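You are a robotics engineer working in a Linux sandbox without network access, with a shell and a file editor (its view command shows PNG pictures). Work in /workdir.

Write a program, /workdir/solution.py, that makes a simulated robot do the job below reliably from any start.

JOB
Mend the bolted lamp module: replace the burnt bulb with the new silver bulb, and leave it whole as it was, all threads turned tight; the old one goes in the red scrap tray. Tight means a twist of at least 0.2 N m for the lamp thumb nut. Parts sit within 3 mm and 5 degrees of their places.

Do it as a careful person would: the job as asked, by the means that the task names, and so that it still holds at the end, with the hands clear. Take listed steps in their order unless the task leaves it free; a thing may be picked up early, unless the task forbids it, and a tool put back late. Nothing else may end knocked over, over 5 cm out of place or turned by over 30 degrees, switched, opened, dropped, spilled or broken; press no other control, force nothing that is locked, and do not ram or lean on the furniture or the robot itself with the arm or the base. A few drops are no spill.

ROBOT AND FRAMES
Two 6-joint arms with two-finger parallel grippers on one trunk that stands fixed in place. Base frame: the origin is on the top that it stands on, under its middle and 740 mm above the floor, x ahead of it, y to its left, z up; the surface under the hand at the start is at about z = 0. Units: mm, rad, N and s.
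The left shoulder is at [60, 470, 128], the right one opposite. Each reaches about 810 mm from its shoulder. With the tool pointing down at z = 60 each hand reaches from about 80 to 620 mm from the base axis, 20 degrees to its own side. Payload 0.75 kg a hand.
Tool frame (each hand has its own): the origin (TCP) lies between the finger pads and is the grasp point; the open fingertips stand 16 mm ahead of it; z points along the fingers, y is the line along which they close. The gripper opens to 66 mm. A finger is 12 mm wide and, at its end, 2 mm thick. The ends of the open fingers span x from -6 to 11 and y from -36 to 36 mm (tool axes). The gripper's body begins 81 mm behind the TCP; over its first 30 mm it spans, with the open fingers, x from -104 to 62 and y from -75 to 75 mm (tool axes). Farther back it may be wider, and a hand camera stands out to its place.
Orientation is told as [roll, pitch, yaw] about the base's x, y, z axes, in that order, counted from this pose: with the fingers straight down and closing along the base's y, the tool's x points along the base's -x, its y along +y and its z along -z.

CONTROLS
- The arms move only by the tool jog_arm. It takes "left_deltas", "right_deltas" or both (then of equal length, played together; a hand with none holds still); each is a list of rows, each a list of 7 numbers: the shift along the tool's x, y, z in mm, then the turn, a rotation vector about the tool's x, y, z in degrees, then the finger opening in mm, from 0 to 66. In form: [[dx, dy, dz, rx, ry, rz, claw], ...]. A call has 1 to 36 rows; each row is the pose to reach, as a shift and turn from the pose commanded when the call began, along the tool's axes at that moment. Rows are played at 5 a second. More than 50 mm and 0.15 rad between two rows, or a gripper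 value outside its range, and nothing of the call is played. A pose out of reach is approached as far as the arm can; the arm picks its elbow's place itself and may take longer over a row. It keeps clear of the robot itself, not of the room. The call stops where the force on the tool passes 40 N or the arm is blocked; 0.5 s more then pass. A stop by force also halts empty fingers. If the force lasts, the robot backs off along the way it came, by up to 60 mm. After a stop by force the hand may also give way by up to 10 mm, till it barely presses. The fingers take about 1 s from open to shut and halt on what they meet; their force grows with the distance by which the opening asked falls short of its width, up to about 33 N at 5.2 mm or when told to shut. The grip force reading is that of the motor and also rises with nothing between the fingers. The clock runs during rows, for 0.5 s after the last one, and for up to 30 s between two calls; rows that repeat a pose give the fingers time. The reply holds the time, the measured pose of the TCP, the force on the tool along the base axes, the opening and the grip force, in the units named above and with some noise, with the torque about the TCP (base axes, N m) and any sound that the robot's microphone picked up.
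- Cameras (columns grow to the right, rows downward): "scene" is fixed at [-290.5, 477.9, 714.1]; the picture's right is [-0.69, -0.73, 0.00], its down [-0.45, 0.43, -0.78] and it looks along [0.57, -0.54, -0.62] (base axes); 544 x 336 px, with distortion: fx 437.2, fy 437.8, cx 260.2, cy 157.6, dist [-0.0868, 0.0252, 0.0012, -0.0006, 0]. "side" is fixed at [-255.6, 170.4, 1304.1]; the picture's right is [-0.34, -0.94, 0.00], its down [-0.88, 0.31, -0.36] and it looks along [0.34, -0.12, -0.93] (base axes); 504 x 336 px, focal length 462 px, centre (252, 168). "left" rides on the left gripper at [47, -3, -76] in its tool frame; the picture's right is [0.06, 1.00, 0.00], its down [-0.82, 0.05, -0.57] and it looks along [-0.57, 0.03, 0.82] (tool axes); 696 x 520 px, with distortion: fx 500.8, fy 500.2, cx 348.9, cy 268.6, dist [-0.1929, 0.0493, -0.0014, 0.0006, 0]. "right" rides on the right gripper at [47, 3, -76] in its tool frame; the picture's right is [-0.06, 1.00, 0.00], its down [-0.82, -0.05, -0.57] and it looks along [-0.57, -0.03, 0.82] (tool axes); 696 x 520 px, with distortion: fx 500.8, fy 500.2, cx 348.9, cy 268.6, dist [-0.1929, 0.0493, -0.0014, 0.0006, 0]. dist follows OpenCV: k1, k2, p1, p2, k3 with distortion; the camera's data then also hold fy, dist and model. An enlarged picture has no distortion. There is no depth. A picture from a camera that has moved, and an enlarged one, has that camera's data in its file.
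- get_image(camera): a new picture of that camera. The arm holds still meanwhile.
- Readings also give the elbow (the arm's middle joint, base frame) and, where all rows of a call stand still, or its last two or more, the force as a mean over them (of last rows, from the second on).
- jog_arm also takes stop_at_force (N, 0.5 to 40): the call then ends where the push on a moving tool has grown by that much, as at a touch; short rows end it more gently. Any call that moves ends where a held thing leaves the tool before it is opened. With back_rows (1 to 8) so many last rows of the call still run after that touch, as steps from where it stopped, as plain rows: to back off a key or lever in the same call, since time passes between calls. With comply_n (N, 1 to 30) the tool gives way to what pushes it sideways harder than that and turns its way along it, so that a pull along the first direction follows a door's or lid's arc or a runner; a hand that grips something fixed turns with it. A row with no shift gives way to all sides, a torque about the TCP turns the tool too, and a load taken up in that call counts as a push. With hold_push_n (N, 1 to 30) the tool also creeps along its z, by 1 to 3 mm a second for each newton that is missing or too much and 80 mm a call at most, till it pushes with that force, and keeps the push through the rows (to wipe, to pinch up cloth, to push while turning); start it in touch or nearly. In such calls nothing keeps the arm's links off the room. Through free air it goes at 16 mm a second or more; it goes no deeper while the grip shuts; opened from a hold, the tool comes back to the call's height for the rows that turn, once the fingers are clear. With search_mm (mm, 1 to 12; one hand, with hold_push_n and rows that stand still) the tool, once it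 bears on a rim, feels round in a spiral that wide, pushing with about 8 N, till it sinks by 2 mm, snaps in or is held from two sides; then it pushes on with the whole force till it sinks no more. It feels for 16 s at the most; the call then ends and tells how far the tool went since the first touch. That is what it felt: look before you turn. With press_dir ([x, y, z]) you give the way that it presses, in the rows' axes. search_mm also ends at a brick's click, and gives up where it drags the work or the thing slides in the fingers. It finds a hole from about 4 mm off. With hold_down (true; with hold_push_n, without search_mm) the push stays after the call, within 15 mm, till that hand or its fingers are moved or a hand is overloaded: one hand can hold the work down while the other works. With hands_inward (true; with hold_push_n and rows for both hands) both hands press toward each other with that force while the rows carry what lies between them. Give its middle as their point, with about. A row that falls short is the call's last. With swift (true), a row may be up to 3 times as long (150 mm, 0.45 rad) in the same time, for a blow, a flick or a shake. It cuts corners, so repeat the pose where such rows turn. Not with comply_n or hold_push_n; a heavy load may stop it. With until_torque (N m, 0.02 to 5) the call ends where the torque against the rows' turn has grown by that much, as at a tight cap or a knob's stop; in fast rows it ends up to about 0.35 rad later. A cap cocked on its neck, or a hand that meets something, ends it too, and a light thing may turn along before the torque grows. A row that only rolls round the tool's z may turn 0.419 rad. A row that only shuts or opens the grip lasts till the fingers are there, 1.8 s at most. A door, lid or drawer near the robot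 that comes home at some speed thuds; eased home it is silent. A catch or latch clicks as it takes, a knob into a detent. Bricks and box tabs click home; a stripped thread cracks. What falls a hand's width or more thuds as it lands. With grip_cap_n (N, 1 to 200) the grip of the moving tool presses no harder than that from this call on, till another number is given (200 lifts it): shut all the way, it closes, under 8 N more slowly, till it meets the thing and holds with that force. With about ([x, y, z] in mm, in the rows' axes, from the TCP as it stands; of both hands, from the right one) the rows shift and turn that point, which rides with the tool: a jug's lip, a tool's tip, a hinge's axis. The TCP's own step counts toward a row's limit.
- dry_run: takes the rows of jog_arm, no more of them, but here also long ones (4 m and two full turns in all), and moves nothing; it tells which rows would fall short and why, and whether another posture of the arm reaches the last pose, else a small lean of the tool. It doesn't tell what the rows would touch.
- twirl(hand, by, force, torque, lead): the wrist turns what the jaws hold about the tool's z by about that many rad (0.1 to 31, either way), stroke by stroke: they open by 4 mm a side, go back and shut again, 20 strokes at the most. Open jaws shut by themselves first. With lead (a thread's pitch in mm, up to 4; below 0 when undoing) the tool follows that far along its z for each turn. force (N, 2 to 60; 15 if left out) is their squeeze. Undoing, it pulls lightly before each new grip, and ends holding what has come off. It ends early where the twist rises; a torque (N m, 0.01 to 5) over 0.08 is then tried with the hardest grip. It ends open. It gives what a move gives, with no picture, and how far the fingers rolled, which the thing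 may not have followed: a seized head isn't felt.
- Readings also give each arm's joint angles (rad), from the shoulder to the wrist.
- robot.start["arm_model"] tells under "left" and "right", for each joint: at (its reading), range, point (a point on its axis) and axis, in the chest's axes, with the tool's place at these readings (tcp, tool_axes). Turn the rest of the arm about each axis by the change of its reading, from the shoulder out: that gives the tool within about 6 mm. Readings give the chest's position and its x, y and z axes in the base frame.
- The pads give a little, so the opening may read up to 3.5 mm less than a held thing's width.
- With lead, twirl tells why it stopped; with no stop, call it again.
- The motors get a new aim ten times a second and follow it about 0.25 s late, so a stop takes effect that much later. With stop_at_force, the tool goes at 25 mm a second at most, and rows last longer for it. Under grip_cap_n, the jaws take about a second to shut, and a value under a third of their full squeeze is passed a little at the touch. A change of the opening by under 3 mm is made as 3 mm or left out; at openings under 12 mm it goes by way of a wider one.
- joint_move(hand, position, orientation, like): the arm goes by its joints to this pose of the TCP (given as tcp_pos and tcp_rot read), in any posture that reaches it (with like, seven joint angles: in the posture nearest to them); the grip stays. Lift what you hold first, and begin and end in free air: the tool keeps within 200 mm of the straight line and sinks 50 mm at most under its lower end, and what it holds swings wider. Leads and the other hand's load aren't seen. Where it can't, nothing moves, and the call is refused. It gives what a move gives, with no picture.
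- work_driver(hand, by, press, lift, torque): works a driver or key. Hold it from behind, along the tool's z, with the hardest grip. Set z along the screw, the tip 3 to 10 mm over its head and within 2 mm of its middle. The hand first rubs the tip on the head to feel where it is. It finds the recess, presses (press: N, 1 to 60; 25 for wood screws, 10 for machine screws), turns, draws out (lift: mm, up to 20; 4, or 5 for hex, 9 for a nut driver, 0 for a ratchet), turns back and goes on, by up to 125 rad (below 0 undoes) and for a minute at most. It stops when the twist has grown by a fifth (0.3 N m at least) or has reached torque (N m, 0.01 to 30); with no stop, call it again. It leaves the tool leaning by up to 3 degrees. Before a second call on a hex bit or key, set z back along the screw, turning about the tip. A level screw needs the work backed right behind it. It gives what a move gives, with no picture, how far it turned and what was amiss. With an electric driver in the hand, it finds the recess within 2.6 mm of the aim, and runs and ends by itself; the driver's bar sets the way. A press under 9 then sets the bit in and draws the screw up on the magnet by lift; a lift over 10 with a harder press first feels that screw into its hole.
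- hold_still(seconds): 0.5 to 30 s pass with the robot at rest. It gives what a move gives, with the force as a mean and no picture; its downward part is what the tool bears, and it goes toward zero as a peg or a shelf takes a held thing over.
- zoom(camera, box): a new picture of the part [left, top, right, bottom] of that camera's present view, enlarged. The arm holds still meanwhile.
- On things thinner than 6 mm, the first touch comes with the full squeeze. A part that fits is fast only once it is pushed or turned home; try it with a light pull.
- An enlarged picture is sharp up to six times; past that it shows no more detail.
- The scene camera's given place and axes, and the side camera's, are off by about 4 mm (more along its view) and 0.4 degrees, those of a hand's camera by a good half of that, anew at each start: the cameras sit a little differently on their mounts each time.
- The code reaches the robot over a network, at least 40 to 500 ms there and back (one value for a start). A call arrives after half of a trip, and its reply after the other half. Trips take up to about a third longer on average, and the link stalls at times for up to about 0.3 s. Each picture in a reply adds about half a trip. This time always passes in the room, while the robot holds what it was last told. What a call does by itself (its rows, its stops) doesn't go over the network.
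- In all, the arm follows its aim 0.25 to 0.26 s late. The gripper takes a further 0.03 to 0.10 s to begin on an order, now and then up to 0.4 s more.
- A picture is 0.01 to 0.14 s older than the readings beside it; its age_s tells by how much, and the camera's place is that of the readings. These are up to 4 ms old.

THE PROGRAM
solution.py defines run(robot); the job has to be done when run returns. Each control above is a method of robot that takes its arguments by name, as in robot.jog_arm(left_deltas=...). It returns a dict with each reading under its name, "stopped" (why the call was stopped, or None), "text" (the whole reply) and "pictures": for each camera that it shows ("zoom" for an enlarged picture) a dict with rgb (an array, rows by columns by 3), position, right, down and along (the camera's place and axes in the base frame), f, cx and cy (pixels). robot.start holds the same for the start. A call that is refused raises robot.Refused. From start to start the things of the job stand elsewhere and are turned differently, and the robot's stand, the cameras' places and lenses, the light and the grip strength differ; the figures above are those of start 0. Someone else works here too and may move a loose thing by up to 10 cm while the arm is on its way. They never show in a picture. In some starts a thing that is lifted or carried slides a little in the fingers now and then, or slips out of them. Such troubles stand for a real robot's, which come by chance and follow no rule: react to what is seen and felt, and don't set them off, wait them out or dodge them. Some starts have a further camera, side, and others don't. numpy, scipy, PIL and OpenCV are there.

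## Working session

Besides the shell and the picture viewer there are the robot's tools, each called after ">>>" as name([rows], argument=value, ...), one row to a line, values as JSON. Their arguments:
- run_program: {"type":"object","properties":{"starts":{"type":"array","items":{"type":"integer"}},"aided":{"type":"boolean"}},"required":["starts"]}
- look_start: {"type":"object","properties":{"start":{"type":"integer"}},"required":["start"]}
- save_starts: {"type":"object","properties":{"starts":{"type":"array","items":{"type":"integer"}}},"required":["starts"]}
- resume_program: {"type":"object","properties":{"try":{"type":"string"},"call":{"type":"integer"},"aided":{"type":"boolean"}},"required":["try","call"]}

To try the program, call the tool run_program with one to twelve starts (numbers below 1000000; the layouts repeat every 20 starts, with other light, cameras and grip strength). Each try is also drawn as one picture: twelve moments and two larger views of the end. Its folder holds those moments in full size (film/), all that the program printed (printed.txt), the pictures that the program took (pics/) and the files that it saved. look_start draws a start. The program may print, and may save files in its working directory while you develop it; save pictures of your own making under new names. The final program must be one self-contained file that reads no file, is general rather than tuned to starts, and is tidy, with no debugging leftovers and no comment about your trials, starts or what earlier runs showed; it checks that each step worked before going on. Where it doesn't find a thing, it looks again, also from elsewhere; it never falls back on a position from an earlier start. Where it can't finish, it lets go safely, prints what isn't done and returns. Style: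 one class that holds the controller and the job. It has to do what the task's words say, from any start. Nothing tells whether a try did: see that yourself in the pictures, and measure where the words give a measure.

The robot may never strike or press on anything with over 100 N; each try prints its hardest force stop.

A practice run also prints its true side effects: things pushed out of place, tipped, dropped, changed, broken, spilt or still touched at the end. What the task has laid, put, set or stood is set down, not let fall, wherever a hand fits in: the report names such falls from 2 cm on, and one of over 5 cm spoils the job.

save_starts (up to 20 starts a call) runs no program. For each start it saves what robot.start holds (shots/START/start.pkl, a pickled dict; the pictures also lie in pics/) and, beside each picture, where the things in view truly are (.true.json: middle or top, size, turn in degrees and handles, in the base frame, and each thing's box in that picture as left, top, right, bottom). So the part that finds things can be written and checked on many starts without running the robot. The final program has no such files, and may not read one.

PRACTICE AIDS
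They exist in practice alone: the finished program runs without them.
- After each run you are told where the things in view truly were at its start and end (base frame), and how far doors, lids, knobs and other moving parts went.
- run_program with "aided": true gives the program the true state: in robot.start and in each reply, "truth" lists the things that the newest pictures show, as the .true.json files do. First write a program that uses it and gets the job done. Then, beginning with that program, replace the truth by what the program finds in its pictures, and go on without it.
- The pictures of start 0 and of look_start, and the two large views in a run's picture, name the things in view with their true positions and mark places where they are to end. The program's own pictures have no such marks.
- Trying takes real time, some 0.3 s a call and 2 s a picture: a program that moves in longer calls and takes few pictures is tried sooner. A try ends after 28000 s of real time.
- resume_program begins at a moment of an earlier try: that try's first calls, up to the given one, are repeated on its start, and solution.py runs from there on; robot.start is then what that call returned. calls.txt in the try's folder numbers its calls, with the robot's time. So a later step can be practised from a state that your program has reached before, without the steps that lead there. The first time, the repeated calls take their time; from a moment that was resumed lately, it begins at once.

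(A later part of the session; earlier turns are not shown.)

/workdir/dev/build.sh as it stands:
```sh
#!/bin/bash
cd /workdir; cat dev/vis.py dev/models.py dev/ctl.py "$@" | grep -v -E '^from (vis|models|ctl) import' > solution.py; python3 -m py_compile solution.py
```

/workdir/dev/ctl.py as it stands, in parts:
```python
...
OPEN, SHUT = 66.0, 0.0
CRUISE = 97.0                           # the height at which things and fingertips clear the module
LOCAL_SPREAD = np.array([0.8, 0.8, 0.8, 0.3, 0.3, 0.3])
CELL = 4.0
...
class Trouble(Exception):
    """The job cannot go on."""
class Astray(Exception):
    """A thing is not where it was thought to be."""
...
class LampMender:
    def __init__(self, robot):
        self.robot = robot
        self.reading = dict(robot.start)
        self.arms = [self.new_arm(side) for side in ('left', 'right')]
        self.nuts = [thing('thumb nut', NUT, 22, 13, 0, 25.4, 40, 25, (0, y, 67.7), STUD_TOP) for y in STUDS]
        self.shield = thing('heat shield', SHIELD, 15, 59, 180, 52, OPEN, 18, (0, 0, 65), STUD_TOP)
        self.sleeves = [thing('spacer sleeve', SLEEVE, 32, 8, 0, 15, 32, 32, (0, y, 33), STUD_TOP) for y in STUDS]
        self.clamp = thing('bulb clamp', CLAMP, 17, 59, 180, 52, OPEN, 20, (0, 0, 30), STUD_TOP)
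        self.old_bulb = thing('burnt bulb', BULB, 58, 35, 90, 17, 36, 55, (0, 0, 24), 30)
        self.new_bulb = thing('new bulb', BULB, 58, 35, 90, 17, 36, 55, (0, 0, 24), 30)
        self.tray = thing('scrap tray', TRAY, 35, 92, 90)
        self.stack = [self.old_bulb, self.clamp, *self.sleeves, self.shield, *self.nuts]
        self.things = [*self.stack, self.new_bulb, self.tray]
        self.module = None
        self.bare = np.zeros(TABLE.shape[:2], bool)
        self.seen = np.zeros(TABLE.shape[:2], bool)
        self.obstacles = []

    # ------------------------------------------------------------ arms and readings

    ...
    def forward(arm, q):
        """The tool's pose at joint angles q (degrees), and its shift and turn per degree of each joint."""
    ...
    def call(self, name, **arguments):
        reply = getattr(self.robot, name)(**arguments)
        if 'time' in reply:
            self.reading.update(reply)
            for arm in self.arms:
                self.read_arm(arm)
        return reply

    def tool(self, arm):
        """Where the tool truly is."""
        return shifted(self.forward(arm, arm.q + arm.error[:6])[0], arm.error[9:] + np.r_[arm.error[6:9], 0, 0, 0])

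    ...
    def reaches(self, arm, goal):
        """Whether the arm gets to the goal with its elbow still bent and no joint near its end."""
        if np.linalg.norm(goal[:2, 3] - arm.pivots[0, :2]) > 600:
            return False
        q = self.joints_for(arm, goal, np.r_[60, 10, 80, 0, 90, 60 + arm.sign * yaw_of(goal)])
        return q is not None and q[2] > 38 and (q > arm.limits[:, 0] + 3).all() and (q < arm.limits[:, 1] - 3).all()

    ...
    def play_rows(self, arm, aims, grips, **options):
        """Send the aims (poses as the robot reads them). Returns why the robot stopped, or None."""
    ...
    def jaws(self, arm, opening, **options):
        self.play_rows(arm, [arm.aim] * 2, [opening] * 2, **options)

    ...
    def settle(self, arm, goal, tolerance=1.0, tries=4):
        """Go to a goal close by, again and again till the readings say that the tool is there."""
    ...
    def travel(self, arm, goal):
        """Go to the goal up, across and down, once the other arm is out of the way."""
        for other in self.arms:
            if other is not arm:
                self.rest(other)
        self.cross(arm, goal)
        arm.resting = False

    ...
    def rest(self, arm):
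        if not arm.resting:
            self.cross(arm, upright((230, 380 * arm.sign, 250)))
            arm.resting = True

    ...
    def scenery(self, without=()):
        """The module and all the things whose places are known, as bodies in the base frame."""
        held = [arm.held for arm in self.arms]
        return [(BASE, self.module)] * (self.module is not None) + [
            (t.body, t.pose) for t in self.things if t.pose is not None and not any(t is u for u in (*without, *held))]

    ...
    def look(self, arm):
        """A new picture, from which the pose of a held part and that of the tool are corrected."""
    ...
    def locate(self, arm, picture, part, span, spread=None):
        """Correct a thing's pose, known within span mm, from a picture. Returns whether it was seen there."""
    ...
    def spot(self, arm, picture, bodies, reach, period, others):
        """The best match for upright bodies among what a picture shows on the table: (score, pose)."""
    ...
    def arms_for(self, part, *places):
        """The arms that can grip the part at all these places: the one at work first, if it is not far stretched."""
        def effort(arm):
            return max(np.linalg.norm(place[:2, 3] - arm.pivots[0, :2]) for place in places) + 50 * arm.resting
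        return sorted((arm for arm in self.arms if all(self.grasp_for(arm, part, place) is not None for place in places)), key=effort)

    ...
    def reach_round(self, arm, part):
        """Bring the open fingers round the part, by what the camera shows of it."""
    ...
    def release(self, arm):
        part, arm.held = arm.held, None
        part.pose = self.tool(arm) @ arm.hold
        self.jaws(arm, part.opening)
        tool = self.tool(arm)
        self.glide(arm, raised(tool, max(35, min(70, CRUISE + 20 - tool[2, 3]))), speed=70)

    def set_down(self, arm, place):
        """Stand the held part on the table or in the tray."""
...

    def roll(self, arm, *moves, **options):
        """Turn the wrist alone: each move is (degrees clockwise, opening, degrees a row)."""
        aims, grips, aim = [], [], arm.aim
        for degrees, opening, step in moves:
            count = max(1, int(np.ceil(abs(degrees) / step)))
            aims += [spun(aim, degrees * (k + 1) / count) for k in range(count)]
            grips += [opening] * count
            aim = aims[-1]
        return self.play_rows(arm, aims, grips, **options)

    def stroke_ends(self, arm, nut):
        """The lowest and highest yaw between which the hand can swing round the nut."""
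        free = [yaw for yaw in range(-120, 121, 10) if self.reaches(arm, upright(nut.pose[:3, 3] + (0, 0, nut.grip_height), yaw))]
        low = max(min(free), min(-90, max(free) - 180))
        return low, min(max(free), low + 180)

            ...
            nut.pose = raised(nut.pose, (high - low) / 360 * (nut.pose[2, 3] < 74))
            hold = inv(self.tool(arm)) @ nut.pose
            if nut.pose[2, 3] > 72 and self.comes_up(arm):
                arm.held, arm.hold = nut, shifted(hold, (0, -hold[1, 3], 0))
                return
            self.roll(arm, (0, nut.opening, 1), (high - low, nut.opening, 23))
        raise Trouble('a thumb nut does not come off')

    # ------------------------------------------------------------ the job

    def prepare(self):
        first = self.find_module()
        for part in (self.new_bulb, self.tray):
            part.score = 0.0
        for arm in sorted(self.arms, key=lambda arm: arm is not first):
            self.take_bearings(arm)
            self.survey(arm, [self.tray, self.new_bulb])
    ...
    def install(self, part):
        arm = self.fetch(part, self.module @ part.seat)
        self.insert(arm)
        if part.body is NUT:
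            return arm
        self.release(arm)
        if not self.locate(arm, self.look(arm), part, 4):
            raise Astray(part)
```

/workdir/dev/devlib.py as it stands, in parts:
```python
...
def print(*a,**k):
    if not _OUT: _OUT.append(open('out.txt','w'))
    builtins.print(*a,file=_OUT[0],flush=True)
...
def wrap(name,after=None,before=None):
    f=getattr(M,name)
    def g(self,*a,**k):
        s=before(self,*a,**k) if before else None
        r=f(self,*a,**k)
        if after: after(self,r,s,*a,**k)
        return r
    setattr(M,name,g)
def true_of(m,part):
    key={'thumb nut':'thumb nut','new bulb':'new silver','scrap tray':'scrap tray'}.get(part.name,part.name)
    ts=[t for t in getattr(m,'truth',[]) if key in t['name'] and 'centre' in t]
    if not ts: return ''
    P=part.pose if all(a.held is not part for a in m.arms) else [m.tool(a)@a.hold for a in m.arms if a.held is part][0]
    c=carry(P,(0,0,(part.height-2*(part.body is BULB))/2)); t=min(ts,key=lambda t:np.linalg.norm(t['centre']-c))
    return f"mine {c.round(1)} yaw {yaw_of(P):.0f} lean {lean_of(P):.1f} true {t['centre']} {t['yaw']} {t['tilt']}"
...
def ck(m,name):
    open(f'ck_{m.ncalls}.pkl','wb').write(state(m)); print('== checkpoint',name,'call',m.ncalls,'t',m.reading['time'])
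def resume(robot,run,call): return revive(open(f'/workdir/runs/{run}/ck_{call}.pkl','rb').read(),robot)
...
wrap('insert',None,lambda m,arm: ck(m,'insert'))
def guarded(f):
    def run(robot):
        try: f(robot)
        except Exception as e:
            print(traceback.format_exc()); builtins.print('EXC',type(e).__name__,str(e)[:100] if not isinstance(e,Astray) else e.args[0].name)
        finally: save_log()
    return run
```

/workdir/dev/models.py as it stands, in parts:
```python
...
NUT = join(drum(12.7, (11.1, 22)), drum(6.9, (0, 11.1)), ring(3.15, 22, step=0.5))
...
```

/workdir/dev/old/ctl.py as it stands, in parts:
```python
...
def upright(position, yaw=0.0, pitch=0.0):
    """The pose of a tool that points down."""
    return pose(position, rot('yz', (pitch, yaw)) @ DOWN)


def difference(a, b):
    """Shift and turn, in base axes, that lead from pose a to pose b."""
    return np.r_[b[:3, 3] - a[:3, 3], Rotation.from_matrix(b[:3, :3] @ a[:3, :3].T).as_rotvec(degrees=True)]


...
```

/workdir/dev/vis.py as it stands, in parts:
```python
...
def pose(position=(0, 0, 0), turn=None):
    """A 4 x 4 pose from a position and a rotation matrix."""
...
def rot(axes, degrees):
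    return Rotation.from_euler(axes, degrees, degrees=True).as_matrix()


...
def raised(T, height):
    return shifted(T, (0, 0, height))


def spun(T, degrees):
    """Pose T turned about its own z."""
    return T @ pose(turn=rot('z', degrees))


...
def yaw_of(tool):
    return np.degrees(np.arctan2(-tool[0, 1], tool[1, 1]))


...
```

```bash
cd /workdir; cat runs/016*/out.txt | cut -c1-200
```

```text
-90 90
start 335 t664 yaw -11.0 lag 0.02 pos [249.17 100.65  99.65] F [0.5, -0.5, -1.2] T [-0.05, 0.0, -0.03] gap 23.2 32.9 [([250.0, 92.0, 85.0], -175.0, 0)]
first 337 t666 yaw -89.1 lag 0.77 pos [249.81 101.26  99.52] F [-2.4, 7.5, -8.7] T [-0.02, 0.22, 0.06] gap 23.2 33.5 [([250.0, 92.0, 85.0], 107.0, 0)]
 open 338 t669 yaw 89.5 lag -0.76 pos [249.75 100.62 100.09] F [1.2, -1.8, -0.8] T [0.12, 0.07, 0.01] gap 40.2 0.1 
 shut 339 t670 yaw 90.3 lag 0.14 pos [249.75 100.01 100.1 ] F [2.7, -6.8, 3.3] T [0.29, 0.26, 0.01] gap 23.2 32.9 
stroke 0 341 t673 yaw -89.2 lag 0.60 pos [249.78 101.01  99.58] F [-0.1, 1.5, 0.1] T [0.12, 0.39, 0.11] gap 23.2 32.7 [([250.0, 92.0, 84.0], -71.0, 0)]
  touch [-0.12 -0.32  4.5  -0.33 -0.18  0.14] [-2.3, 4.5, -10.9]
comes up False
 open 346 t681 yaw 90.0 lag 0.01 pos [250.21 100.25  97.87] F [-1.5, -0.2, -1.7] T [-0.07, 0.06, 0.0] gap 40.0 0.0 
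 shut 347 t682 yaw 90.0 lag -0.01 pos [249.84 100.18  98.02] F [0.6, 0.5, -0.8] T [-0.02, 0.04, 0.05] gap 23.2 33.1 
stroke 1 349 t685 yaw -89.1 lag 0.87 pos [249.74 100.61  97.47] F [-1.0, 2.4, -0.8] T [0.01, -0.04, 0.07] gap 23.2 33.0 [([250.0, 92.0, 84.0], 110.0, 0)]
  touch [ 0.05 -0.16  5.89 -0.17 -0.1  -0.08] [-4.1, 8.4, -14.1]
comes up False
 open 352 t690 yaw 89.2 lag -0.81 pos [250.76 100.05  98.24] F [0.8, 1.0, -2.1] T [-0.16, -0.21, -0.02] gap 40.0 0.1 
 shut 353 t691 yaw 89.9 lag -0.17 pos [249.96  99.61  98.21] F [2.2, -3.7, 0.2] T [0.18, 0.21, 0.01] gap 23.2 33.0 
stroke 2 355 t694 yaw -89.3 lag 0.67 pos [249.77 100.61  97.7 ] F [1.7, -4.9, 1.2] T [0.34, 0.0, 0.08] gap 23.2 33.3 [([250.0, 92.0, 83.0], -70.0, 0)]
 open 356 t696 yaw 89.2 lag -0.83 pos [249.61 100.43  97.88] F [2.0, -3.6, 0.8] T [0.26, 0.18, 0.01] gap 40.0 0.0 
 shut 357 t698 yaw 89.8 lag -0.24 pos [249.9  100.45  97.99] F [0.2, 1.6, 0.2] T [-0.07, 0.03, -0.02] gap 23.2 32.6 
stroke 3 359 t700 yaw -89.7 lag 0.27 pos [249.97  99.93  97.56] F [-0.2, -3.1, 0.2] T [0.2, -0.12, 0.05] gap 23.2 33.4 [([250.0, 92.0, 83.0], 110.0, 0)]
 open 360 t703 yaw 89.6 lag -0.42 pos [249.87 100.    97.82] F [1.7, -4.0, -0.2] T [0.25, 0.21, 0.04] gap 40.0 0.1 
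 shut 361 t704 yaw 90.0 lag -0.02 pos [249.94 100.01  97.81] F [0.1, 0.6, 0.3] T [-0.09, 0.06, -0.01] gap 23.2 32.9 
stroke 4 363 t706 yaw -89.1 lag 0.87 pos [249.94 100.19  97.36] F [-1.2, 3.2, -0.3] T [-0.08, -0.07, 0.08] gap 23.2 32.9 [([250.0, 92.0, 82.0], -70.0, 0)]
 open 364 t709 yaw 89.2 lag -0.82 pos [249.82  99.75  97.67] F [2.8, -6.1, 0.1] T [0.36, 0.06, -0.05] gap 40.0 0.1 
 shut 365 t710 yaw 89.7 lag -0.33 pos [249.94  99.75  97.82] F [0.7, -2.2, 0.4] T [0.03, 0.12, -0.06] gap 23.2 33.1 
stroke 5 367 t712 yaw -89.2 lag 0.76 pos [249.89 100.75  97.14] F [-1.7, 4.0, -2.3] T [-0.11, -0.05, 0.05] gap 23.2 33.2 [([250.0, 92.0, 82.0], 111.0, 0)]
 open 369 t717 yaw 90.1 lag 0.01 pos [249.62 100.23  94.95] F [1.8, -5.1, -0.8] T [0.04, 0.11, 0.07] gap 40.0 0.0 
 shut 370 t718 yaw 90.1 lag 0.02 pos [249.87 100.26  94.95] F [2.9, -4.7, -0.2] T [0.22, 0.19, 0.01] gap 23.2 33.3 
stroke 6 372 t720 yaw -89.4 lag 0.54 pos [249.69 100.43  94.55] F [0.8, -0.6, 0.0] T [0.08, 0.08, 0.09] gap 23.2 33.4 [([250.0, 92.0, 81.0], -69.0, 0)]
 open 373 t724 yaw 89.8 lag -0.33 pos [249.82 100.25  95.04] F [-0.7, 2.4, -2.7] T [-0.3, -0.05, -0.04] gap 40.2 0.0 
 shut 374 t725 yaw 89.8 lag -0.24 pos [249.9  100.27  95.12] F [-1.2, 2.6, -0.2] T [-0.24, -0.04, 0.03] gap 23.2 32.5 
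stroke 7 376 t727 yaw -88.9 lag 0.97 pos [249.66 100.31  94.75] F [-1.0, 2.5, -0.2] T [-0.05, -0.12, 0.08] gap 23.2 32.6 [([250.0, 92.0, 81.0], 112.0, 0)]
 open 377 t730 yaw 89.2 lag -0.85 pos [249.76 100.29  95.15] F [0.7, -0.3, -2.5] T [0.07, -0.03, 0.01] gap 40.2 0.0 
 shut 378 t731 yaw 89.8 lag -0.28 pos [249.99 100.11  95.25] F [-1.4, 1.0, 0.2] T [-0.16, 0.02, -0.02] gap 23.2 32.8 
stroke 8 380 t734 yaw -89.2 lag 0.72 pos [249.65 100.49  94.84] F [-2.3, 4.2, -1.8] T [-0.24, -0.11, 0.08] gap 23.2 32.5 [([250.0, 92.0, 80.0], -68.0, 0)]
 open 381 t736 yaw 89.4 lag -0.70 pos [249.72 100.44  95.22] F [0.0, -0.7, -1.9] T [-0.11, 0.04, 0.05] gap 40.2 0.0 
 shut 382 t737 yaw 90.1 lag 0.05 pos [249.88 100.46  95.34] F [-1.0, 2.6, 0.1] T [-0.27, -0.08, -0.04] gap 23.2 32.8 
stroke 9 384 t740 yaw -89.2 lag 0.74 pos [249.64 100.19  94.98] F [-2.1, 3.5, -1.0] T [-0.33, -0.3, 0.02] gap 23.2 32.8 [([250.0, 92.0, 80.0], 112.0, 0)]
== checkpoint near tight call 384 t 739.6
 open 386 t744 yaw 90.2 lag 0.07 pos [249.51 100.56  93.47] F [-0.6, 1.4, -3.9] T [-0.31, -0.08, 0.0] gap 40.2 0.0 
 shut 387 t745 yaw 90.2 lag -0.01 pos [249.87 100.68  93.65] F [-0.3, 2.2, 0.0] T [-0.31, -0.18, 0.03] gap 23.2 32.8 
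stroke 10 389 t748 yaw -89.5 lag 0.35 pos [249.92  99.93  93.28] F [-1.5, 1.8, -0.1] T [-0.37, -0.36, 0.03] gap 23.2 33.3 [([250.0, 92.0, 79.0], -68.0, 0)]
 open 390 t750 yaw 89.4 lag -0.75 pos [249.95 100.44  93.69] F [2.3, -5.1, 0.1] T [0.29, 0.17, 0.02] gap 40.2 0.0 
 shut 391 t752 yaw 89.8 lag -0.31 pos [250.1  100.39  93.69] F [0.2, 1.3, -0.3] T [0.01, 0.09, 0.0] gap 23.2 32.9 
   part 392 t753 yaw 60.3 lag 0.17 pos [250.02 100.38  93.68] F [2.4, -3.4, -0.3] T [0.38, 0.07, 0.0] gap 23.2 32.6 
   part 393 t754 yaw 30.7 lag 0.61 pos [249.96 100.28  93.62] F [0.6, -3.0, 0.5] T [0.14, -0.1, 0.1] gap 23.2 32.7 
   part 394 t755 yaw 1.6 lag 1.51 pos [249.95 100.33  93.52] F [0.6, -3.6, 0.5] T [0.25, -0.12, 0.33] gap 23.2 33.0 
   part 395 t757 yaw -28.0 lag 1.91 pos [248.39 100.86  93.69] F [-1.3, -1.3, 1.4] T [-0.11, -0.02, 0.47] gap 24.2 32.8 
   part 396 t758 yaw -57.4 lag 2.44 pos [246.55 105.91  93.41] F [-3.9, 6.9, 7.0] T [-0.3, -0.13, 0.57] gap 22.6 33.3 
   part 397 t759 yaw -88.5 lag 1.34 pos [249.95 112.11  93.17] F [-7.3, 20.3, 4.8] T [-0.37, -0.29, 0.17] gap 18.0 33.5 
stroke 11 398 t759 yaw -88.5 lag 1.34 pos [249.95 112.11  93.17] F [-7.3, 20.3, 4.8] T [-0.37, -0.29, 0.17] gap 18.0 33.5 [([250.0, 92.0, 79.0], 179.0, 0)]
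 open 400 t764 yaw 89.8 lag -0.16 pos [249.87  99.87  93.82] F [0.2, -0.2, -0.9] T [0.02, 0.1, 0.01] gap 39.8 0.0 
 shut 401 t765 yaw 89.8 lag -0.16 pos [249.96  99.88  93.91] F [0.4, 0.7, 1.1] T [-0.09, 0.05, 0.02] gap 24.8 33.0 
   part 402 t767 yaw 62.1 lag 2.13 pos [249.78  99.76  94.14] F [-0.4, -2.3, 0.5] T [0.25, -0.01, 0.5] gap 23.6 33.1 
   part 403 t768 yaw 31.0 lag 1.08 pos [244.34  97.34  94.06] F [-3.9, -2.8, 1.8] T [-0.29, -0.14, 0.28] gap 22.6 32.5 
   part 404 t769 yaw 0.9 lag 0.99 pos [238.29 100.18  94.03] F [-10.4, 6.9, 8.5] T [-0.3, -0.19, 0.32] gap 18.0 32.7 
   part 405 t770 yaw -29.3 lag 0.80 pos [234.79 108.03  92.85] F [-18.8, 25.9, 8.6] T [-0.41, -0.16, 0.33] gap 8.4 32.8 
   !! call 406 stopped: stopped in row 1 (left hand): the held thing left the tool; the commanded pose is now the measured one
   part 406 t772 yaw -31.6 lag -0.05 pos [235.06 112.47  92.72] F [0.2, 0.5, 0.9] T [0.0, -0.13, -0.06] gap 0.0 25.8 
   part 407 t773 yaw -60.6 lag 0.90 pos [236.83 114.86  92.77] F [-0.2, 5.1, 0.9] T [-0.35, -0.07, 0.05] gap 0.0 25.4 
stroke 12 408 t773 yaw -60.6 lag 0.90 pos [236.83 114.86  92.77] F [-0.2, 5.1, 0.9] T [-0.35, -0.07, 0.05] gap 0.0 25.4 [([250.0, 92.0, 79.0], 176.0, 0)]
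   !! call 409 stopped: stopped in row 9 (left hand): the force on the tool passed its limit at 45 N (the readings are from after the stop); the commanded pose is now the measured one
 open 411 t781 yaw 87.5 lag -1.65 pos [222.15  84.54  95.67] F [-22.1, -16.7, 6.4] T [-0.13, 0.29, 0.03] gap 36.6 0.0 
 shut 412 t782 yaw 88.3 lag -0.92 pos [240.91  84.69  96.48] F [-11.6, -18.9, -4.7] T [-0.47, -0.16, -0.18] gap 0.0 25.8 
   part 413 t784 yaw 59.6 lag 0.37 pos [239.06  86.61  96.62] F [-12.0, -19.5, 6.0] T [-0.36, -0.31, 0.03] gap 0.0 25.4 
   part 414 t785 yaw 29.6 lag 0.45 pos [237.06  88.39  96.5 ] F [-12.7, -16.8, 6.7] T [-0.37, -0.18, 0.05] gap 0.0 26.1 
   part 415 t786 yaw -0.2 lag 0.64 pos [234.54  90.4   96.58] F [-16.3, -11.1, 6.9] T [-0.38, -0.07, 0.15] gap 0.0 25.8 
   part 416 t787 yaw -30.2 lag 0.68 pos [233.49  93.01  96.53] F [-17.1, -6.4, 13.1] T [-0.3, 0.15, 0.22] gap 0.0 25.5 
   part 417 t789 yaw -60.8 lag 0.01 pos [234.31  95.01  97.2 ] F [-20.5, 1.0, 9.2] T [-0.28, -0.08, 0.0] gap 0.0 25.9 
   part 418 t790 yaw -89.8 lag 1.04 pos [233.64  96.07  98.18] F [-22.5, 1.9, 12.9] T [-0.23, -0.21, 0.11] gap 0.0 25.3 
stroke 13 419 t790 yaw -89.8 lag 1.04 pos [233.64  96.07  98.18] F [-22.5, 1.9, 12.9] T [-0.23, -0.21, 0.11] gap 0.0 25.3 [([250.0, 92.0, 79.0], 180.0, 0)]
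   !! call 420 stopped: stopped in row 1 (left hand): the force on the tool passed its limit at 52 N (the readings are from after the stop); the commanded pose is now the measured one
   !! call 421 stopped: stopped in row 7 (left hand): the force on the tool passed its limit at 42 N (the readings are from after the stop); the commanded pose is now the measured one
Traceback (most recent call last):
  File "solution.py", line 1095, in run
    try: f(robot)
         ~^^^^^^^
  File "solution.py", line 1117, in run
    m.settle(arm,upright(nut.pose[:3,3]+(0,0,nut.grip_height),high),1.2,2)
    ~~~~~~~~^^^^^^^^^^^^^^^^^^^^^^^^^^^^^^^^^^^^^^^^^^^^^^^^^^^^^^^^^^^^^^
  File "solution.py", line 1036, in g
    r=f(self,*a,**k)
  File "solution.py", line 598, in settle
    raise Trouble('the hand met something')
<run_path>.Trouble: the hand met something
```

```bash
cd /workdir/dev; python3 - <<'E'
s=open('ctl.py').read()
a=s.index("    def roll(self, arm"); b=s.index("    def stroke_ends")
s=s[:a]+'''    def roll(self, arm, *moves, sink=0.0, **options):
        """Turn the wrist alone, sinking by so many mm: each move is (degrees clockwise, opening, degrees a row)."""
        aims, grips, aim = [], [], arm.aim
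        for degrees, opening, step in moves:
            count = max(1, int(np.ceil(abs(degrees) / step)))
            aims += [raised(spun(aim, degrees * (k + 1) / count), -sink * bool(degrees)) for k in range(count)]
            grips += [opening] * count
            aim = aims[-1]
        return self.play_rows(arm, aims, grips, **options)

'''+s[b:]
a=s.index("    # ------------------------------------------------------------ the job")
s=s[:a]+'''    def twist(self, arm):
        """The clockwise torque that the wrist's motor gives, friction included."""
        return self.call('hold_still', seconds=0.5)[arm.side + '_ft_torque'][2]

    def tighten(self, arm, low, friction):
        """Turn on in small steps. Returns the twist reached when the nut is tight, the fingers slide or the swing ends."""
        start, twist = self.tool(arm), 0.0
        while yaw_of(self.tool(arm)) > low and np.linalg.norm(difference(start, self.tool(arm))[:2]) < 2.5:
            self.roll(arm, (4 if twist > 0.1 else 8, SHUT, 4))
            twist = self.twist(arm) - friction
            if twist > TIGHT:
                break
        return twist

    def screw(self, arm, nut):
        """Run the held nut down its stud, stroke by stroke, till the wrist feels that it is tight."""
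        low, high = self.stroke_ends(arm, nut)
        nut.pose, arm.held = raised(self.module @ nut.seat, THREAD), None
        idle = []
        for stroke in range(40):
            swing = max(0, yaw_of(self.tool(arm)) - low)
            if self.roll(arm, (swing, SHUT, 10), sink=1.5, until_torque=0.1):
                if self.tighten(arm, low, np.median(idle or 0.1)) > TIGHT:
                    break
            elif swing > 20:
                idle.append(self.twist(arm))
            nut.pose = raised(nut.pose, -min(swing / 360, nut.pose[2, 3] - nut.seat[2, 3]))
            self.roll(arm, (0, nut.opening, 1), (yaw_of(self.tool(arm)) - high, nut.opening, 23), sink=-1.5)
            self.settle(arm, upright(nut.pose[:3, 3] + (0, 0, nut.grip_height), high), 1.2, 2)
            self.roll(arm, (0, SHUT, 1))
            if arm.gap < nut.width - 6:
                raise Astray(nut)
        else:
            raise Trouble('a thumb nut does not get tight')
        self.roll(arm, (-1, SHUT, 1))
        self.let_go(arm, nut)

'''+s[a:]
s=s.replace('''        part.pose = self.tool(arm) @ arm.hold
        self.jaws(arm, part.opening)
''','''        part.pose = self.tool(arm) @ arm.hold
        self.let_go(arm, part)

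    def let_go(self, arm, part):
        self.jaws(arm, part.opening)
''')
s=s.replace("LOCAL_SPREAD = np","THREAD = 6.2                            # how far a nut goes down from the start of its thread\nTIGHT = 0.29                            # N m: the 0.2 that the job asks for and a margin for the reading\nLOCAL_SPREAD = np")
a=s.index("        if part.body is NUT:\n            return arm")
s=s[:a]+'''        if part.body is NUT:
            self.screw(arm, part)
        else:
            self.release(arm)
        if not self.locate(arm, self.look(arm), part, 4):
            raise Astray(part)

    def recover(self, part):
        """Find a thing that is not where it was thought to be."""
        last = part.pose
        for arm in self.arms:
            arm.grip = OPEN
        arm = min(self.arms, key=lambda arm: np.linalg.norm(arm.pivots[0, :2] - last[:2, 3]) + 100 * arm.resting)
        for shift in ((0, 0), (0, 70), (0, -70), (-50, 0)):
            view = upright((max(130, last[0, 3] - 20 + shift[0]), last[1, 3] + shift[1], 230), 0, 20)
            if self.reaches(arm, view):
                self.travel(arm, view)
                picture = self.look(arm)
                score, found = self.spot(arm, picture, [(part.body, pose())], part.reach, part.period, self.scenery([part]))
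                if score > 0.55:
                    part.pose = pose(found[:3, 3] * (1, 1, 0), rot('z', yaw_of(found)))
                    return
        raise Trouble(f'the {part.name} was not found')

    def see_through(self, step, part):
        for attempt in range(5):
            try:
                return step(part)
            except Astray as astray:
                self.recover(astray.args[0])
        raise Trouble(f'the {part.name} keeps getting away')

    def mend(self):
        self.prepare()
        for part in self.stack[:0:-1]:
            self.see_through(self.put_aside, part)
        self.see_through(self.scrap, self.old_bulb)
        for part in (self.new_bulb, *self.stack[1:]):
            self.see_through(self.install, part)
        for arm in self.arms:
            self.rest(arm)
'''
open('ctl.py','w').write(s)
s=open('devlib.py').read()
s=s.replace("def guarded","""wrap('twist',lambda m,r,s,arm: print(f'  twist {r} yaw {yaw_of(m.tool(arm)):.1f} lag {yaw_of(m.forward(arm,arm.q)[0])-yaw_of(arm.aim):.2f}',m.tool(arm)[:3,3],arm.gap,m.reading[arm.side+'_grasp_force']))
wrap('recover',None,lambda m,part: ck(m,'RECOVER '+part.name))
def guarded""")
open('devlib.py','w').write(s)
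E
cat > e14.py <<'E'
@guarded
def run(robot):
    m=resume(robot,'015_start0',334); arm=m.arms[0]; nut=arm.held
    m.screw(arm,nut); m.locate(arm,m.look(arm),nut,4)
    m.install(m.nuts[1])
    arm=m.arms_for(nut,nut.pose)[0]
    m.reach_round(arm,nut); m.jaws(arm,SHUT)
    for k in range(8): m.roll(arm,(1,SHUT,4)); m.twist(arm); m.look(arm); print(true_of(m,nut))
    m.let_go(arm,nut)
E
./build.sh dev/devlib.py dev/e14.py
```

```text
(no output)
```

>>> resume_program(try="015_start0", call=334, aided=true)

```text
start 0: the program ran to its end; ended at 1094 s after 235 calls; force stops 0; side effects: none; picture: runs/017_start0/film.png
truly, at the start (base frame, mm): new silver bulb middle [193.0, 210.0, 28.0], turned -50.0 degrees; bulb clamp middle [250.0, 50.0, 39.0], turned -90.0 degrees; heat shield middle [250.0, 50.0, 72.0], turned -90.0 degrees; spacer sleeve middle [250.0, 92.0, 49.0], turned -90.0 degrees; spacer sleeve middle [250.0, 8.0, 49.0], turned -90.0 degrees; lamp thumb nut middle [250.0, 92.0, 79.0], turned -90.0 degrees; lamp thumb nut middle [250.0, 8.0, 79.0], turned -90.0 degrees; burnt bulb middle [250.0, 50.0, 52.0], turned -90.0 degrees; red scrap tray top [270.0, -240.0, 4.0], turned -90.0 degrees; lamp module leaflet middle [522.0, 135.0, 133.0], turned -89.0 degrees; red scrap tray middle [270.0, -240.0, 18.0], turned -90.0 degrees
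truly, at the end (base frame, mm): new silver bulb middle [250.0, 50.0, 52.0], turned -90.0 degrees; bulb clamp middle [250.0, 50.0, 39.0], turned -91.0 degrees; heat shield middle [250.0, 50.0, 73.0], turned -91.0 degrees; spacer sleeve middle [250.0, 92.0, 49.0], turned -45.0 degrees; lamp thumb nut middle [250.0, 92.0, 79.0], turned 177.0 degrees; lamp thumb nut middle [250.0, 8.0, 79.0], turned 56.0 degrees; burnt bulb middle [267.0, -240.0, 32.0], turned -90.0 degrees; red scrap tray top [270.0, -240.0, 4.0], turned -90.0 degrees; lamp module leaflet middle [522.0, 135.0, 133.0], turned -89.0 degrees; red scrap tray middle [270.0, -240.0, 18.0], turned -90.0 degrees
```

```bash
cd /workdir; cat runs/017*/out.txt | cut -c1-170 | grep -v module | head -190
```

```text
  twist 0.04 yaw -89.5 lag 0.32 [249.84 101.25  99.49] 23.2 33.3
  twist 0.12 yaw -89.8 lag 0.22 [249.98 100.86  99.54] 23.2 33.1
  twist 0.07 yaw -89.7 lag 0.31 [249.93 100.07  96.49] 23.2 33.0
  twist 0.04 yaw -89.6 lag 0.15 [249.83 100.55  95.81] 23.2 32.6
  twist 0.04 yaw -89.8 lag 0.05 [249.79  99.86  95.91] 23.2 33.0
  twist 0.05 yaw -89.9 lag -0.14 [249.8   99.82  95.83] 23.2 32.9
  twist 0.05 yaw -89.3 lag 0.50 [249.99  99.73  95.92] 23.2 33.0
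  twist 0.09 yaw -89.6 lag 0.26 [249.98 100.13  95.24] 23.2 33.2
  twist 0.06 yaw -89.8 lag 0.13 [249.95 100.27  95.19] 23.2 32.3
  twist 0.05 yaw -89.6 lag 0.08 [249.97 100.22  95.23] 23.2 32.8
  twist -0.01 yaw -90.0 lag -0.04 [249.84 100.28  93.55] 23.2 33.1
  twist 0.05 yaw -89.7 lag 0.21 [249.92 100.14  94.43] 23.2 33.2
   !! call 390 stopped: stopped in row 10 (left hand): the torque grew by the amount asked; the commanded pose is now the measured one
  twist 0.09 yaw -0.3 lag 1.84 [249.96 100.38  92.42] 23.2 32.7
  twist 0.23 yaw -7.8 lag 2.28 [249.94 100.39  92.41] 23.2 33.0
  twist 0.27 yaw -11.4 lag 2.66 [249.96 100.41  92.4 ] 23.2 33.0
  twist 0.28 yaw -15.3 lag 2.77 [249.85 100.35  92.47] 23.2 33.4
  twist 0.33 yaw -19.5 lag 2.64 [249.82 100.42  92.49] 23.4 33.3
  twist 0.33 yaw -23.1 lag 3.00 [249.62 100.36  92.55] 23.6 33.0
  twist 0.31 yaw -27.7 lag 2.42 [249.27 100.41  92.59] 23.8 32.8
  twist 0.39 yaw -31.2 lag 2.86 [249.21 100.48  92.5 ] 23.8 32.3
  [0] locate thumb nut True 0.77/131 [-0.01 -0.32 -0.14 -0.15  0.12 -0.  ] mine [249.9 100.   79. ] yaw -176 lean 0.2 true [250.0, 92.0, 79.0] 177.0 0
== checkpoint install thumb nut call 410 t 824.2
 pick left thumb nut [154.6  -12.26  -0.42]
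  [1] locate thumb nut True 0.83/133 [ 0.15 -0.19  0.07 -0.24 -0.11 -0.  ] mine [154.7 -12.4  10.6] yaw 105 lean 0.2 true [147.0, -14.0, 11.0] -4.0 0
  [2] locate thumb nut True 0.67/131 [-0.07  0.11  0.08  0.18  0.29 -0.  ] mine [154.7 -12.3  10.7] yaw 105 lean 0.2 true [147.0, -14.0, 11.0] -4.0 0
  touch [-0.75  0.04  1.34 -0.12 -0.29 -0.53] [-1.2, 6.6, -4.4]
  [3] hold 0.67/98 wide 0.68/98 [-1.31  0.02  0.16 -0.11  0.16  0.  ] mine [156.5 -13.6 106.5] yaw 106 lean 0.6 true [150.0, -15.0, 108.0] 4.0 0
== checkpoint insert call 421 t 843.4
  [4] hold 0.67/99 wide 0.66/99 [-0.04 -0.01  0.08 -0.06  0.    0.  ] mine [256.5  16.9 113.4] yaw 109 lean 0.1 true [251.0, 8.0, 113.0] 8.0 0
  [5] hold 0.69/99 wide 0.69/99 [ 0.07  0.02 -0.09 -0.06 -0.    0.  ] mine [255.6  17.6  93.5] yaw 109 lean 0.3 true [251.0, 9.0, 93.0] 8.0 0
  settle 6 [-0.58  0.31  0.56  0.15 -0.03 -0.14]
  touch [ 0.08  0.46 -0.7   0.13 -0.03 -0.05] [-2.6, 6.0, -3.5]
  touch [ 0.08 -0.09 -0.92  0.04 -0.14 -0.06] [-2.0, 1.9, -4.1]
  [6] hold 0.70/99 wide 0.70/99 [ 0.04  0.03  0.12 -0.05  0.09 -0.  ] mine [255.3  16.5  84.8] yaw 109 lean 0.2 true [250.0, 8.0, 85.0] 7.0 0
  twist 0.02 yaw -89.3 lag 0.73 [255.6   17.62  98.07] 23.2 33.5
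  twist 0.07 yaw -89.6 lag 0.45 [255.77  17.1   97.21] 23.2 32.8
  twist 0.06 yaw -89.7 lag 0.41 [255.43  16.34  98.58] 23.2 32.7
  twist 0.07 yaw -89.8 lag 0.30 [255.72  15.85  98.18] 23.2 33.1
  twist 0.07 yaw -89.6 lag 0.38 [255.59  16.4   97.81] 23.2 32.8
  twist 0.03 yaw -89.8 lag 0.28 [255.7   16.22  96.91] 23.2 32.9
  twist 0.04 yaw -89.5 lag 0.46 [255.73  16.03  96.71] 23.2 33.1
  twist 0.05 yaw -90.1 lag 0.16 [255.68  16.06  96.22] 23.2 32.8
  twist 0.09 yaw -89.2 lag 0.60 [255.57  15.97  95.72] 23.2 32.8
  twist 0.09 yaw -89.5 lag 0.48 [255.72  16.26  94.75] 23.2 32.6
  twist 0.09 yaw -89.6 lag 0.41 [255.54  16.31  94.26] 23.2 32.7
   !! call 490 stopped: stopped in row 15 (left hand): the torque grew by the amount asked; the commanded pose is now the measured one
  twist 0.19 yaw -56.0 lag 1.39 [256.74  15.25  92.52] 23.2 33.4
  twist 0.08 yaw -60.2 lag 1.19 [256.72  15.2   92.51] 23.2 33.6
  twist 0.17 yaw -68.0 lag 1.38 [256.49  15.11  92.47] 23.2 33.4
  twist 0.17 yaw -76.1 lag 1.35 [256.    15.17  92.45] 23.2 33.0
  twist 0.19 yaw -84.2 lag 1.26 [255.83  15.08  92.49] 23.2 33.4
  twist 0.2 yaw -88.2 lag 1.23 [255.76  15.07  92.49] 23.2 32.5
  twist 0.16 yaw -92.2 lag 1.26 [255.62  15.06  92.49] 23.2 32.8
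   !! call 508 stopped: stopped in row 2 (left hand): the torque grew by the amount asked; the commanded pose is now the measured one
  twist 0.15 yaw 81.4 lag 1.25 [255.9   16.99  92.12] 23.2 33.3
  twist 0.18 yaw 73.7 lag 1.50 [256.    17.    92.12] 23.2 32.4
  twist 0.17 yaw 69.7 lag 1.58 [256.01  16.92  92.12] 23.2 33.0
  twist 0.19 yaw 61.8 lag 1.68 [256.1   16.93  92.02] 23.2 33.0
  twist 0.18 yaw 58.0 lag 1.88 [256.16  16.94  92.01] 23.2 32.8
  twist 0.2 yaw 53.7 lag 1.56 [256.21  16.99  92.  ] 23.2 32.9
  twist 0.18 yaw 49.9 lag 1.78 [256.25  16.96  92.02] 23.2 33.1
  twist 0.33 yaw 46.1 lag 1.98 [256.36  16.95  91.99] 23.2 32.9
  twist 0.31 yaw 42.2 lag 2.08 [256.39  16.85  92.01] 23.2 33.5
  twist 0.32 yaw 38.4 lag 2.24 [256.57  16.75  92.03] 23.2 33.1
  twist 0.37 yaw 34.6 lag 2.52 [256.54  16.71  92.04] 23.2 32.9
  [7] locate thumb nut True 0.72/132 [ 0.06 -0.05 -0.16 -0.04  0.13 -0.  ] mine [255.6  16.4  79. ] yaw -176 lean 0.1 true [250.0, 8.0, 79.0] 56.0 0
  [8] locate thumb nut True 0.80/132 [-0.19  0.37  0.14  0.11 -0.01 -0.  ] mine [249.7 100.3  79.2] yaw -176 lean 0.1 true [250.0, 92.0, 79.0] 177.0 0
  [9] locate thumb nut True 0.62/132 [ 0.02  0.15 -0.02  0.12  0.21 -0.  ] mine [249.8 100.4  79.2] yaw -176 lean 0.3 true [250.0, 92.0, 79.0] 177.0 0
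  twist -0.03 yaw -15.8 lag 0.15 [249.4  100.52  91.63] 23.4 33.9
mine [249.8 100.4  79.2] yaw -176 lean 0.3 true [250.0, 92.0, 79.0] 177.0 0
  twist 0.01 yaw -16.6 lag 0.35 [249.25 100.73  91.58] 23.4 33.2
mine [249.8 100.4  79.2] yaw -176 lean 0.3 true [250.0, 92.0, 79.0] 177.0 0
  twist 0.1 yaw -17.6 lag 0.35 [249.25 100.74  91.55] 23.2 32.6
mine [249.8 100.4  79.2] yaw -176 lean 0.3 true [250.0, 92.0, 79.0] 177.0 0
  twist 0.15 yaw -18.4 lag 0.55 [249.32 100.76  91.6 ] 23.2 32.7
mine [249.8 100.4  79.2] yaw -176 lean 0.3 true [250.0, 92.0, 79.0] 177.0 0
  twist 0.15 yaw -19.2 lag 0.75 [249.48 100.66  91.72] 23.2 32.7
mine [249.8 100.4  79.2] yaw -176 lean 0.3 true [250.0, 92.0, 79.0] 177.0 0
  twist 0.18 yaw -19.9 lag 1.03 [249.52 100.6   91.69] 23.2 32.7
mine [249.8 100.4  79.2] yaw -176 lean 0.3 true [250.0, 92.0, 79.0] 177.0 0
  twist 0.21 yaw -21.0 lag 0.93 [249.61 100.52  91.69] 23.2 33.2
mine [249.8 100.4  79.2] yaw -176 lean 0.3 true [250.0, 92.0, 79.0] 177.0 0
  twist 0.26 yaw -21.9 lag 1.02 [249.68 100.42  91.74] 23.2 32.8
mine [249.8 100.4  79.2] yaw -176 lean 0.3 true [250.0, 92.0, 79.0] 177.0 0
```

```bash
cd /workdir/dev; cat > e15.py <<'E'
def breakaway(m,nut):
    arm=m.arms_for(nut,nut.pose)[0]
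    m.reach_round(arm,nut); m.jaws(arm,SHUT); print('breakaway',true_of(m,nut))
    for k in range(22): m.roll(arm,(-2 if k<8 else -5,SHUT,4)); m.twist(arm)
    m.let_go(arm,nut); m.look(arm); print(true_of(m,nut))
@guarded
def run(robot):
    m=resume(robot,'015_start0',334); arm=m.arms[0]; nut=arm.held
    m.screw(arm,nut); m.locate(arm,m.look(arm),nut,4)
    m.install(m.nuts[1])
    for n in m.nuts: breakaway(m,n)
E
./build.sh dev/devlib.py dev/e15.py
```

```text
(no output)
```

>>> resume_program(try="015_start0", call=334, aided=true)

```text
start 0: the program ran to its end; ended at 1192 s after 315 calls; force stops 0; side effects: none; picture: runs/018_start0/film.png
truly, at the start (base frame, mm): new silver bulb middle [193.0, 210.0, 28.0], turned -50.0 degrees; bulb clamp middle [250.0, 50.0, 39.0], turned -90.0 degrees; heat shield middle [250.0, 50.0, 72.0], turned -90.0 degrees; spacer sleeve middle [250.0, 92.0, 49.0], turned -90.0 degrees; spacer sleeve middle [250.0, 8.0, 49.0], turned -90.0 degrees; lamp thumb nut middle [250.0, 92.0, 79.0], turned -90.0 degrees; lamp thumb nut middle [250.0, 8.0, 79.0], turned -90.0 degrees; burnt bulb middle [250.0, 50.0, 52.0], turned -90.0 degrees; red scrap tray top [270.0, -240.0, 4.0], turned -90.0 degrees; lamp module leaflet middle [522.0, 135.0, 133.0], turned -89.0 degrees; red scrap tray middle [270.0, -240.0, 18.0], turned -90.0 degrees
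truly, at the end (base frame, mm): new silver bulb middle [250.0, 50.0, 52.0], turned -89.0 degrees; bulb clamp middle [251.0, 50.0, 39.0], turned -89.0 degrees; heat shield middle [250.0, 50.0, 73.0], turned -89.0 degrees; spacer sleeve middle [249.0, 92.0, 49.0], turned -44.0 degrees; spacer sleeve middle [251.0, 8.0, 49.0], turned -90.0 degrees; lamp thumb nut middle [250.0, 92.0, 79.0], turned -170.0 degrees; lamp thumb nut middle [250.0, 8.0, 79.0], turned 124.0 degrees; burnt bulb middle [267.0, -240.0, 32.0], turned -90.0 degrees; red scrap tray top [270.0, -240.0, 4.0], turned -90.0 degrees; red scrap tray middle [270.0, -240.0, 18.0], turned -90.0 degrees; lamp module leaflet middle [522.0, 135.0, 133.0], turned -89.0 degrees
```

```bash
cd /workdir; cat runs/018*/out.txt | grep -E 'twist|breakaway|^mine|stopped' | awk '/twist/{printf "%s@%s(%s) ",$2,$4,$(NF-1);next}{print "\n"$0}' | cut -c1-900
```

```text
0.04@-89.5(23.2) 0.12@-89.8(23.2) 0.08@-89.7(23.2) 0.11@-89.6(23.2) 0.07@-89.8(23.2) 0.01@-89.7(23.2) 0.05@-89.8(23.2) 0.09@-89.6(23.2) 0.07@-89.1(23.2) 0.06@-89.6(23.2) 0.06@-90.0(23.2) 0.03@-89.8(23.2) 
   !! call 394 stopped: stopped in row 10 (left hand): the torque grew by the amount asked; the commanded pose is now the measured one
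0.09@4.9(23.2) 0.18@-2.5(23.2) 0.22@-6.6(23.2) 0.24@-10.2(23.2) 0.26@-14.5(23.2) 0.34@-18.2(23.2) 0.35@-22.2(23.4) 0.37@-25.8(23.6) 0.03@-89.8(23.2) 0.08@-89.5(23.2) 0.09@-89.7(23.2) 0.05@-89.8(23.2) 0.03@-89.8(23.2) 0.06@-89.5(23.2) 0.06@-89.8(23.2) 0.03@-89.6(23.2) 0.0@-89.5(23.2) 0.06@-89.4(23.2) 0.06@-89.6(23.2) 
   !! call 494 stopped: stopped in row 14 (left hand): the torque grew by the amount asked; the commanded pose is now the measured one
0.1@-42.6(23.2) 0.12@-50.5(23.2) 0.11@-58.8(23.2) 0.15@-66.5(23.2) 0.07@-74.7(23.2) 0.13@-82.6(23.2) 0.16@-90.6(23.2) 
   !! call 513 stopped: stopped in row 3 (left hand): the torque grew by the amount asked; the commanded pose is now the measured one
0.13@78.4(23.2) 0.12@70.4(23.2) 0.17@62.8(23.2) 0.15@58.7(23.2) 0.15@50.4(23.2) 0.15@42.7(23.2) 0.24@34.9(23.2) 0.2@30.6(23.2) 0.15@27.0(23.2) 0.33@19.2(23.2) 0.42@15.4(23.2) 
breakaway mine [249.8 100.4  79. ] yaw -176 lean 0.4 true [250.0, 92.0, 79.0] 178.0 0
-0.29@-14.0(23.6) -0.43@-12.5(23.6) -0.42@-10.5(23.6) -0.43@-8.6(23.6) -0.3@-6.4(23.8) -0.38@-4.5(23.8) -0.4@-2.5(24.0) -0.33@-0.2(24.0) -0.38@4.7(24.4) -0.22@10.1(24.0) -0.11@15.8(23.2) -0.12@20.5(22.4) -0.17@24.9(22.2) -0.29@29.5(22.2) -0.26@34.4(21.8) 0.03@40.9(20.4) 0.02@45.5(18.8) 0.02@50.4(17.6) -0.15@55.0(16.6) -0.29@59.6(16.0) 
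   !! call 588 stopped: stopped in row 2 (left hand): the held thing left the tool; the commanded pose is now the measured one
0.02@65.2(0.0) -0.03@70.0(0.0) 
mine [249.8 100.4  79. ] yaw -176 lean 0.4 true [250.0, 92.0, 79.0] -171.0 0

breakaway mine [255.2  16.5  79.5] yaw -176 lean 0.3 true [250.0, 8.0, 79.0] 36.0 0
-0.15@-13.8(24.4) -0.19@-11.7(24.4) -0.15@-9.9(24.4) -0.14@-7.2(24.4) -0.14@-5.9(24.2) -0.05@-3.1(24.2) -0.14@-1.6(24.2) -0.11@0.3(24.2) -0.13@5.5(24.0) -0.15@10.8(24.0) -0.13@15.5(24.0) -0.13@20.4(24.0) -0.15@25.4(24.0) -0.17@30.4(24.0) -0.13@35.4(24.0) -0.08@40.8(24.0) -0.04@45.5(24.0) -0.05@50.7(24.0) -0.07@55.8(24.0) -0.07@60.8(24.0) -0.08@65.8(24.0) -0.07@70.6(24.0) 
mine [255.2  16.5  79.5] yaw -176 lean 0.3 true [250.0, 8.0, 79.0] 124.0 0
```

```bash
cd /workdir/dev; python3 - <<'E'
s=open('ctl.py').read()
a=s.index("    def tighten(self, arm"); b=s.index("    # ------------------------------------------------------------ the job")
s=s[:a]+'''    def regrip(self, arm, nut, yaw):
        """Open the fingers, swing round the nut to this yaw and shut them again."""
        self.roll(arm, (0, nut.opening, 1), (yaw_of(self.tool(arm)) - yaw, nut.opening, 23))
        self.settle(arm, upright(nut.pose[:3, 3] + (0, 0, nut.grip_height), yaw), 1.2, 2)
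        self.jaws(arm, SHUT)
        if arm.gap < nut.width - 6:
            self.jaws(arm, nut.opening)
            raise Astray(nut)

    def run_down(self, arm, nut):
        """Turn the nut down its stud, stroke by stroke, till it bears on the shield."""
        low, high = self.stroke_ends(arm, nut)
        for stroke in range(30):
            swing = max(0, yaw_of(self.tool(arm)) - low)
            nut.pose = raised(nut.pose, -min(swing / 360, nut.pose[2, 3] - nut.seat[2, 3]))
            if self.roll(arm, (swing, SHUT, 10), sink=1.5, until_torque=0.1):
                if nut.pose[2, 3] < nut.seat[2, 3] + 1.5:
                    return
            elif swing > 20:
                self.idle_twists.append(self.twist(arm))
            self.regrip(arm, nut, high)
        raise Trouble('a thumb nut does not take its thread')

    def tighten(self, arm, nut):
        """Turn the gripped nut on in small steps till it is tight. Returns how far the hand turned."""
        low, high = self.stroke_ends(arm, nut)
        friction, turned, most = np.median(self.idle_twists), 0, 0.0
        for grip in range(6):
            start, twist = self.tool(arm), 0.15
            while yaw_of(self.tool(arm)) > low and np.linalg.norm(difference(start, self.tool(arm))[:2]) < 2.5:
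                step = 3 if twist >= 0.15 else 7
                self.roll(arm, (step, SHUT, 4))
                twist = self.twist(arm) - friction
                turned, most = turned + step, max(most, twist)
                if twist > TIGHT and self.twist(arm) - friction > TIGHT - 0.03:
                    return turned
            self.regrip(arm, nut, high - 25 * grip)
        if most < 0.24:
            raise Trouble('a thumb nut does not get tight')
        return 0

'''+s[b:]
s=s.replace("        self.obstacles = []\n","        self.obstacles = []\n        self.idle_twists = []\n",1)
s=s.replace('''            self.screw(arm, part)
        else:
            self.release(arm)
''','''            part.pose, arm.held = raised(self.module @ part.seat, THREAD), None
            self.run_down(arm, part)
            self.let_go(arm, part)
        else:
            self.release(arm)
''')
s=s.replace('''    def recover(self, part):''','''    def make_tight(self, nut):
        arm = self.arms_for(nut, nut.pose)[0]
        self.reach_round(arm, nut)
        self.jaws(arm, SHUT)
        turned = self.tighten(arm, nut)
        self.let_go(arm, nut)
        return turned

    def recover(self, part):''')
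open('ctl.py','w').write(s)
E
cat > e15.py <<'E'
def breakaway(m,nut):
    arm=m.arms_for(nut,nut.pose)[0]
    m.reach_round(arm,nut); m.jaws(arm,SHUT); print('breakaway',true_of(m,nut))
    for k in range(9): m.roll(arm,(-1.5,SHUT,4)); m.twist(arm); m.call('get_image',camera='scene'); print('mine',true_of(m,nut)[-12:])
    m.let_go(arm,nut); m.look(arm); print(true_of(m,nut))
@guarded
def run(robot):
    m=resume(robot,'015_start0',334); arm=m.arms[0]; nut=arm.held; m.idle_twists=[]
    nut.pose, arm.held = raised(m.module @ nut.seat, THREAD), None
    m.run_down(arm,nut); m.let_go(arm,nut); m.locate(arm,m.look(arm),nut,4)
    m.install(m.nuts[1]); ck(m,'both down')
    for k in (1,0,1,0):
        print('breakaway: tighten',k,true_of(m,m.nuts[k]))
        print('mine turned',m.make_tight(m.nuts[k])); m.look(arm); print(true_of(m,m.nuts[k]))
    for n in m.nuts[::-1]: breakaway(m,n)
E
./build.sh dev/devlib.py dev/e15.py
```

```text
(no output)
```

>>> resume_program(try="015_start0", call=334, aided=true)

```text
start 0: the program ran to its end; ended at 1194 s after 315 calls; force stops 0; side effects: none; picture: runs/019_start0/film.png
truly, at the start (base frame, mm): new silver bulb middle [193.0, 210.0, 28.0], turned -50.0 degrees; bulb clamp middle [250.0, 50.0, 39.0], turned -90.0 degrees; heat shield middle [250.0, 50.0, 72.0], turned -90.0 degrees; spacer sleeve middle [250.0, 92.0, 49.0], turned -90.0 degrees; spacer sleeve middle [250.0, 8.0, 49.0], turned -90.0 degrees; lamp thumb nut middle [250.0, 92.0, 79.0], turned -90.0 degrees; lamp thumb nut middle [250.0, 8.0, 79.0], turned -90.0 degrees; burnt bulb middle [250.0, 50.0, 52.0], turned -90.0 degrees; red scrap tray top [270.0, -240.0, 4.0], turned -90.0 degrees; lamp module leaflet middle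 [522.0, 135.0, 133.0], turned -89.0 degrees; red scrap tray middle [270.0, -240.0, 18.0], turned -90.0 degrees
truly, at the end (base frame, mm): new silver bulb middle [250.0, 50.0, 52.0], turned -90.0 degrees; bulb clamp middle [250.0, 50.0, 39.0], turned -90.0 degrees; heat shield middle [250.0, 50.0, 73.0], turned -90.0 degrees; spacer sleeve middle [250.0, 92.0, 49.0], turned -45.0 degrees; lamp thumb nut middle [250.0, 92.0, 79.0], turned -146.0 degrees; lamp thumb nut middle [250.0, 8.0, 79.0], turned 46.0 degrees; burnt bulb middle [267.0, -240.0, 32.0], turned -90.0 degrees; red scrap tray top [270.0, -240.0, 4.0], turned -90.0 degrees; lamp module leaflet middle [522.0, 135.0, 133.0], turned -89.0 degrees; red scrap tray middle [270.0, -240.0, 18.0], turned -90.0 degrees
```

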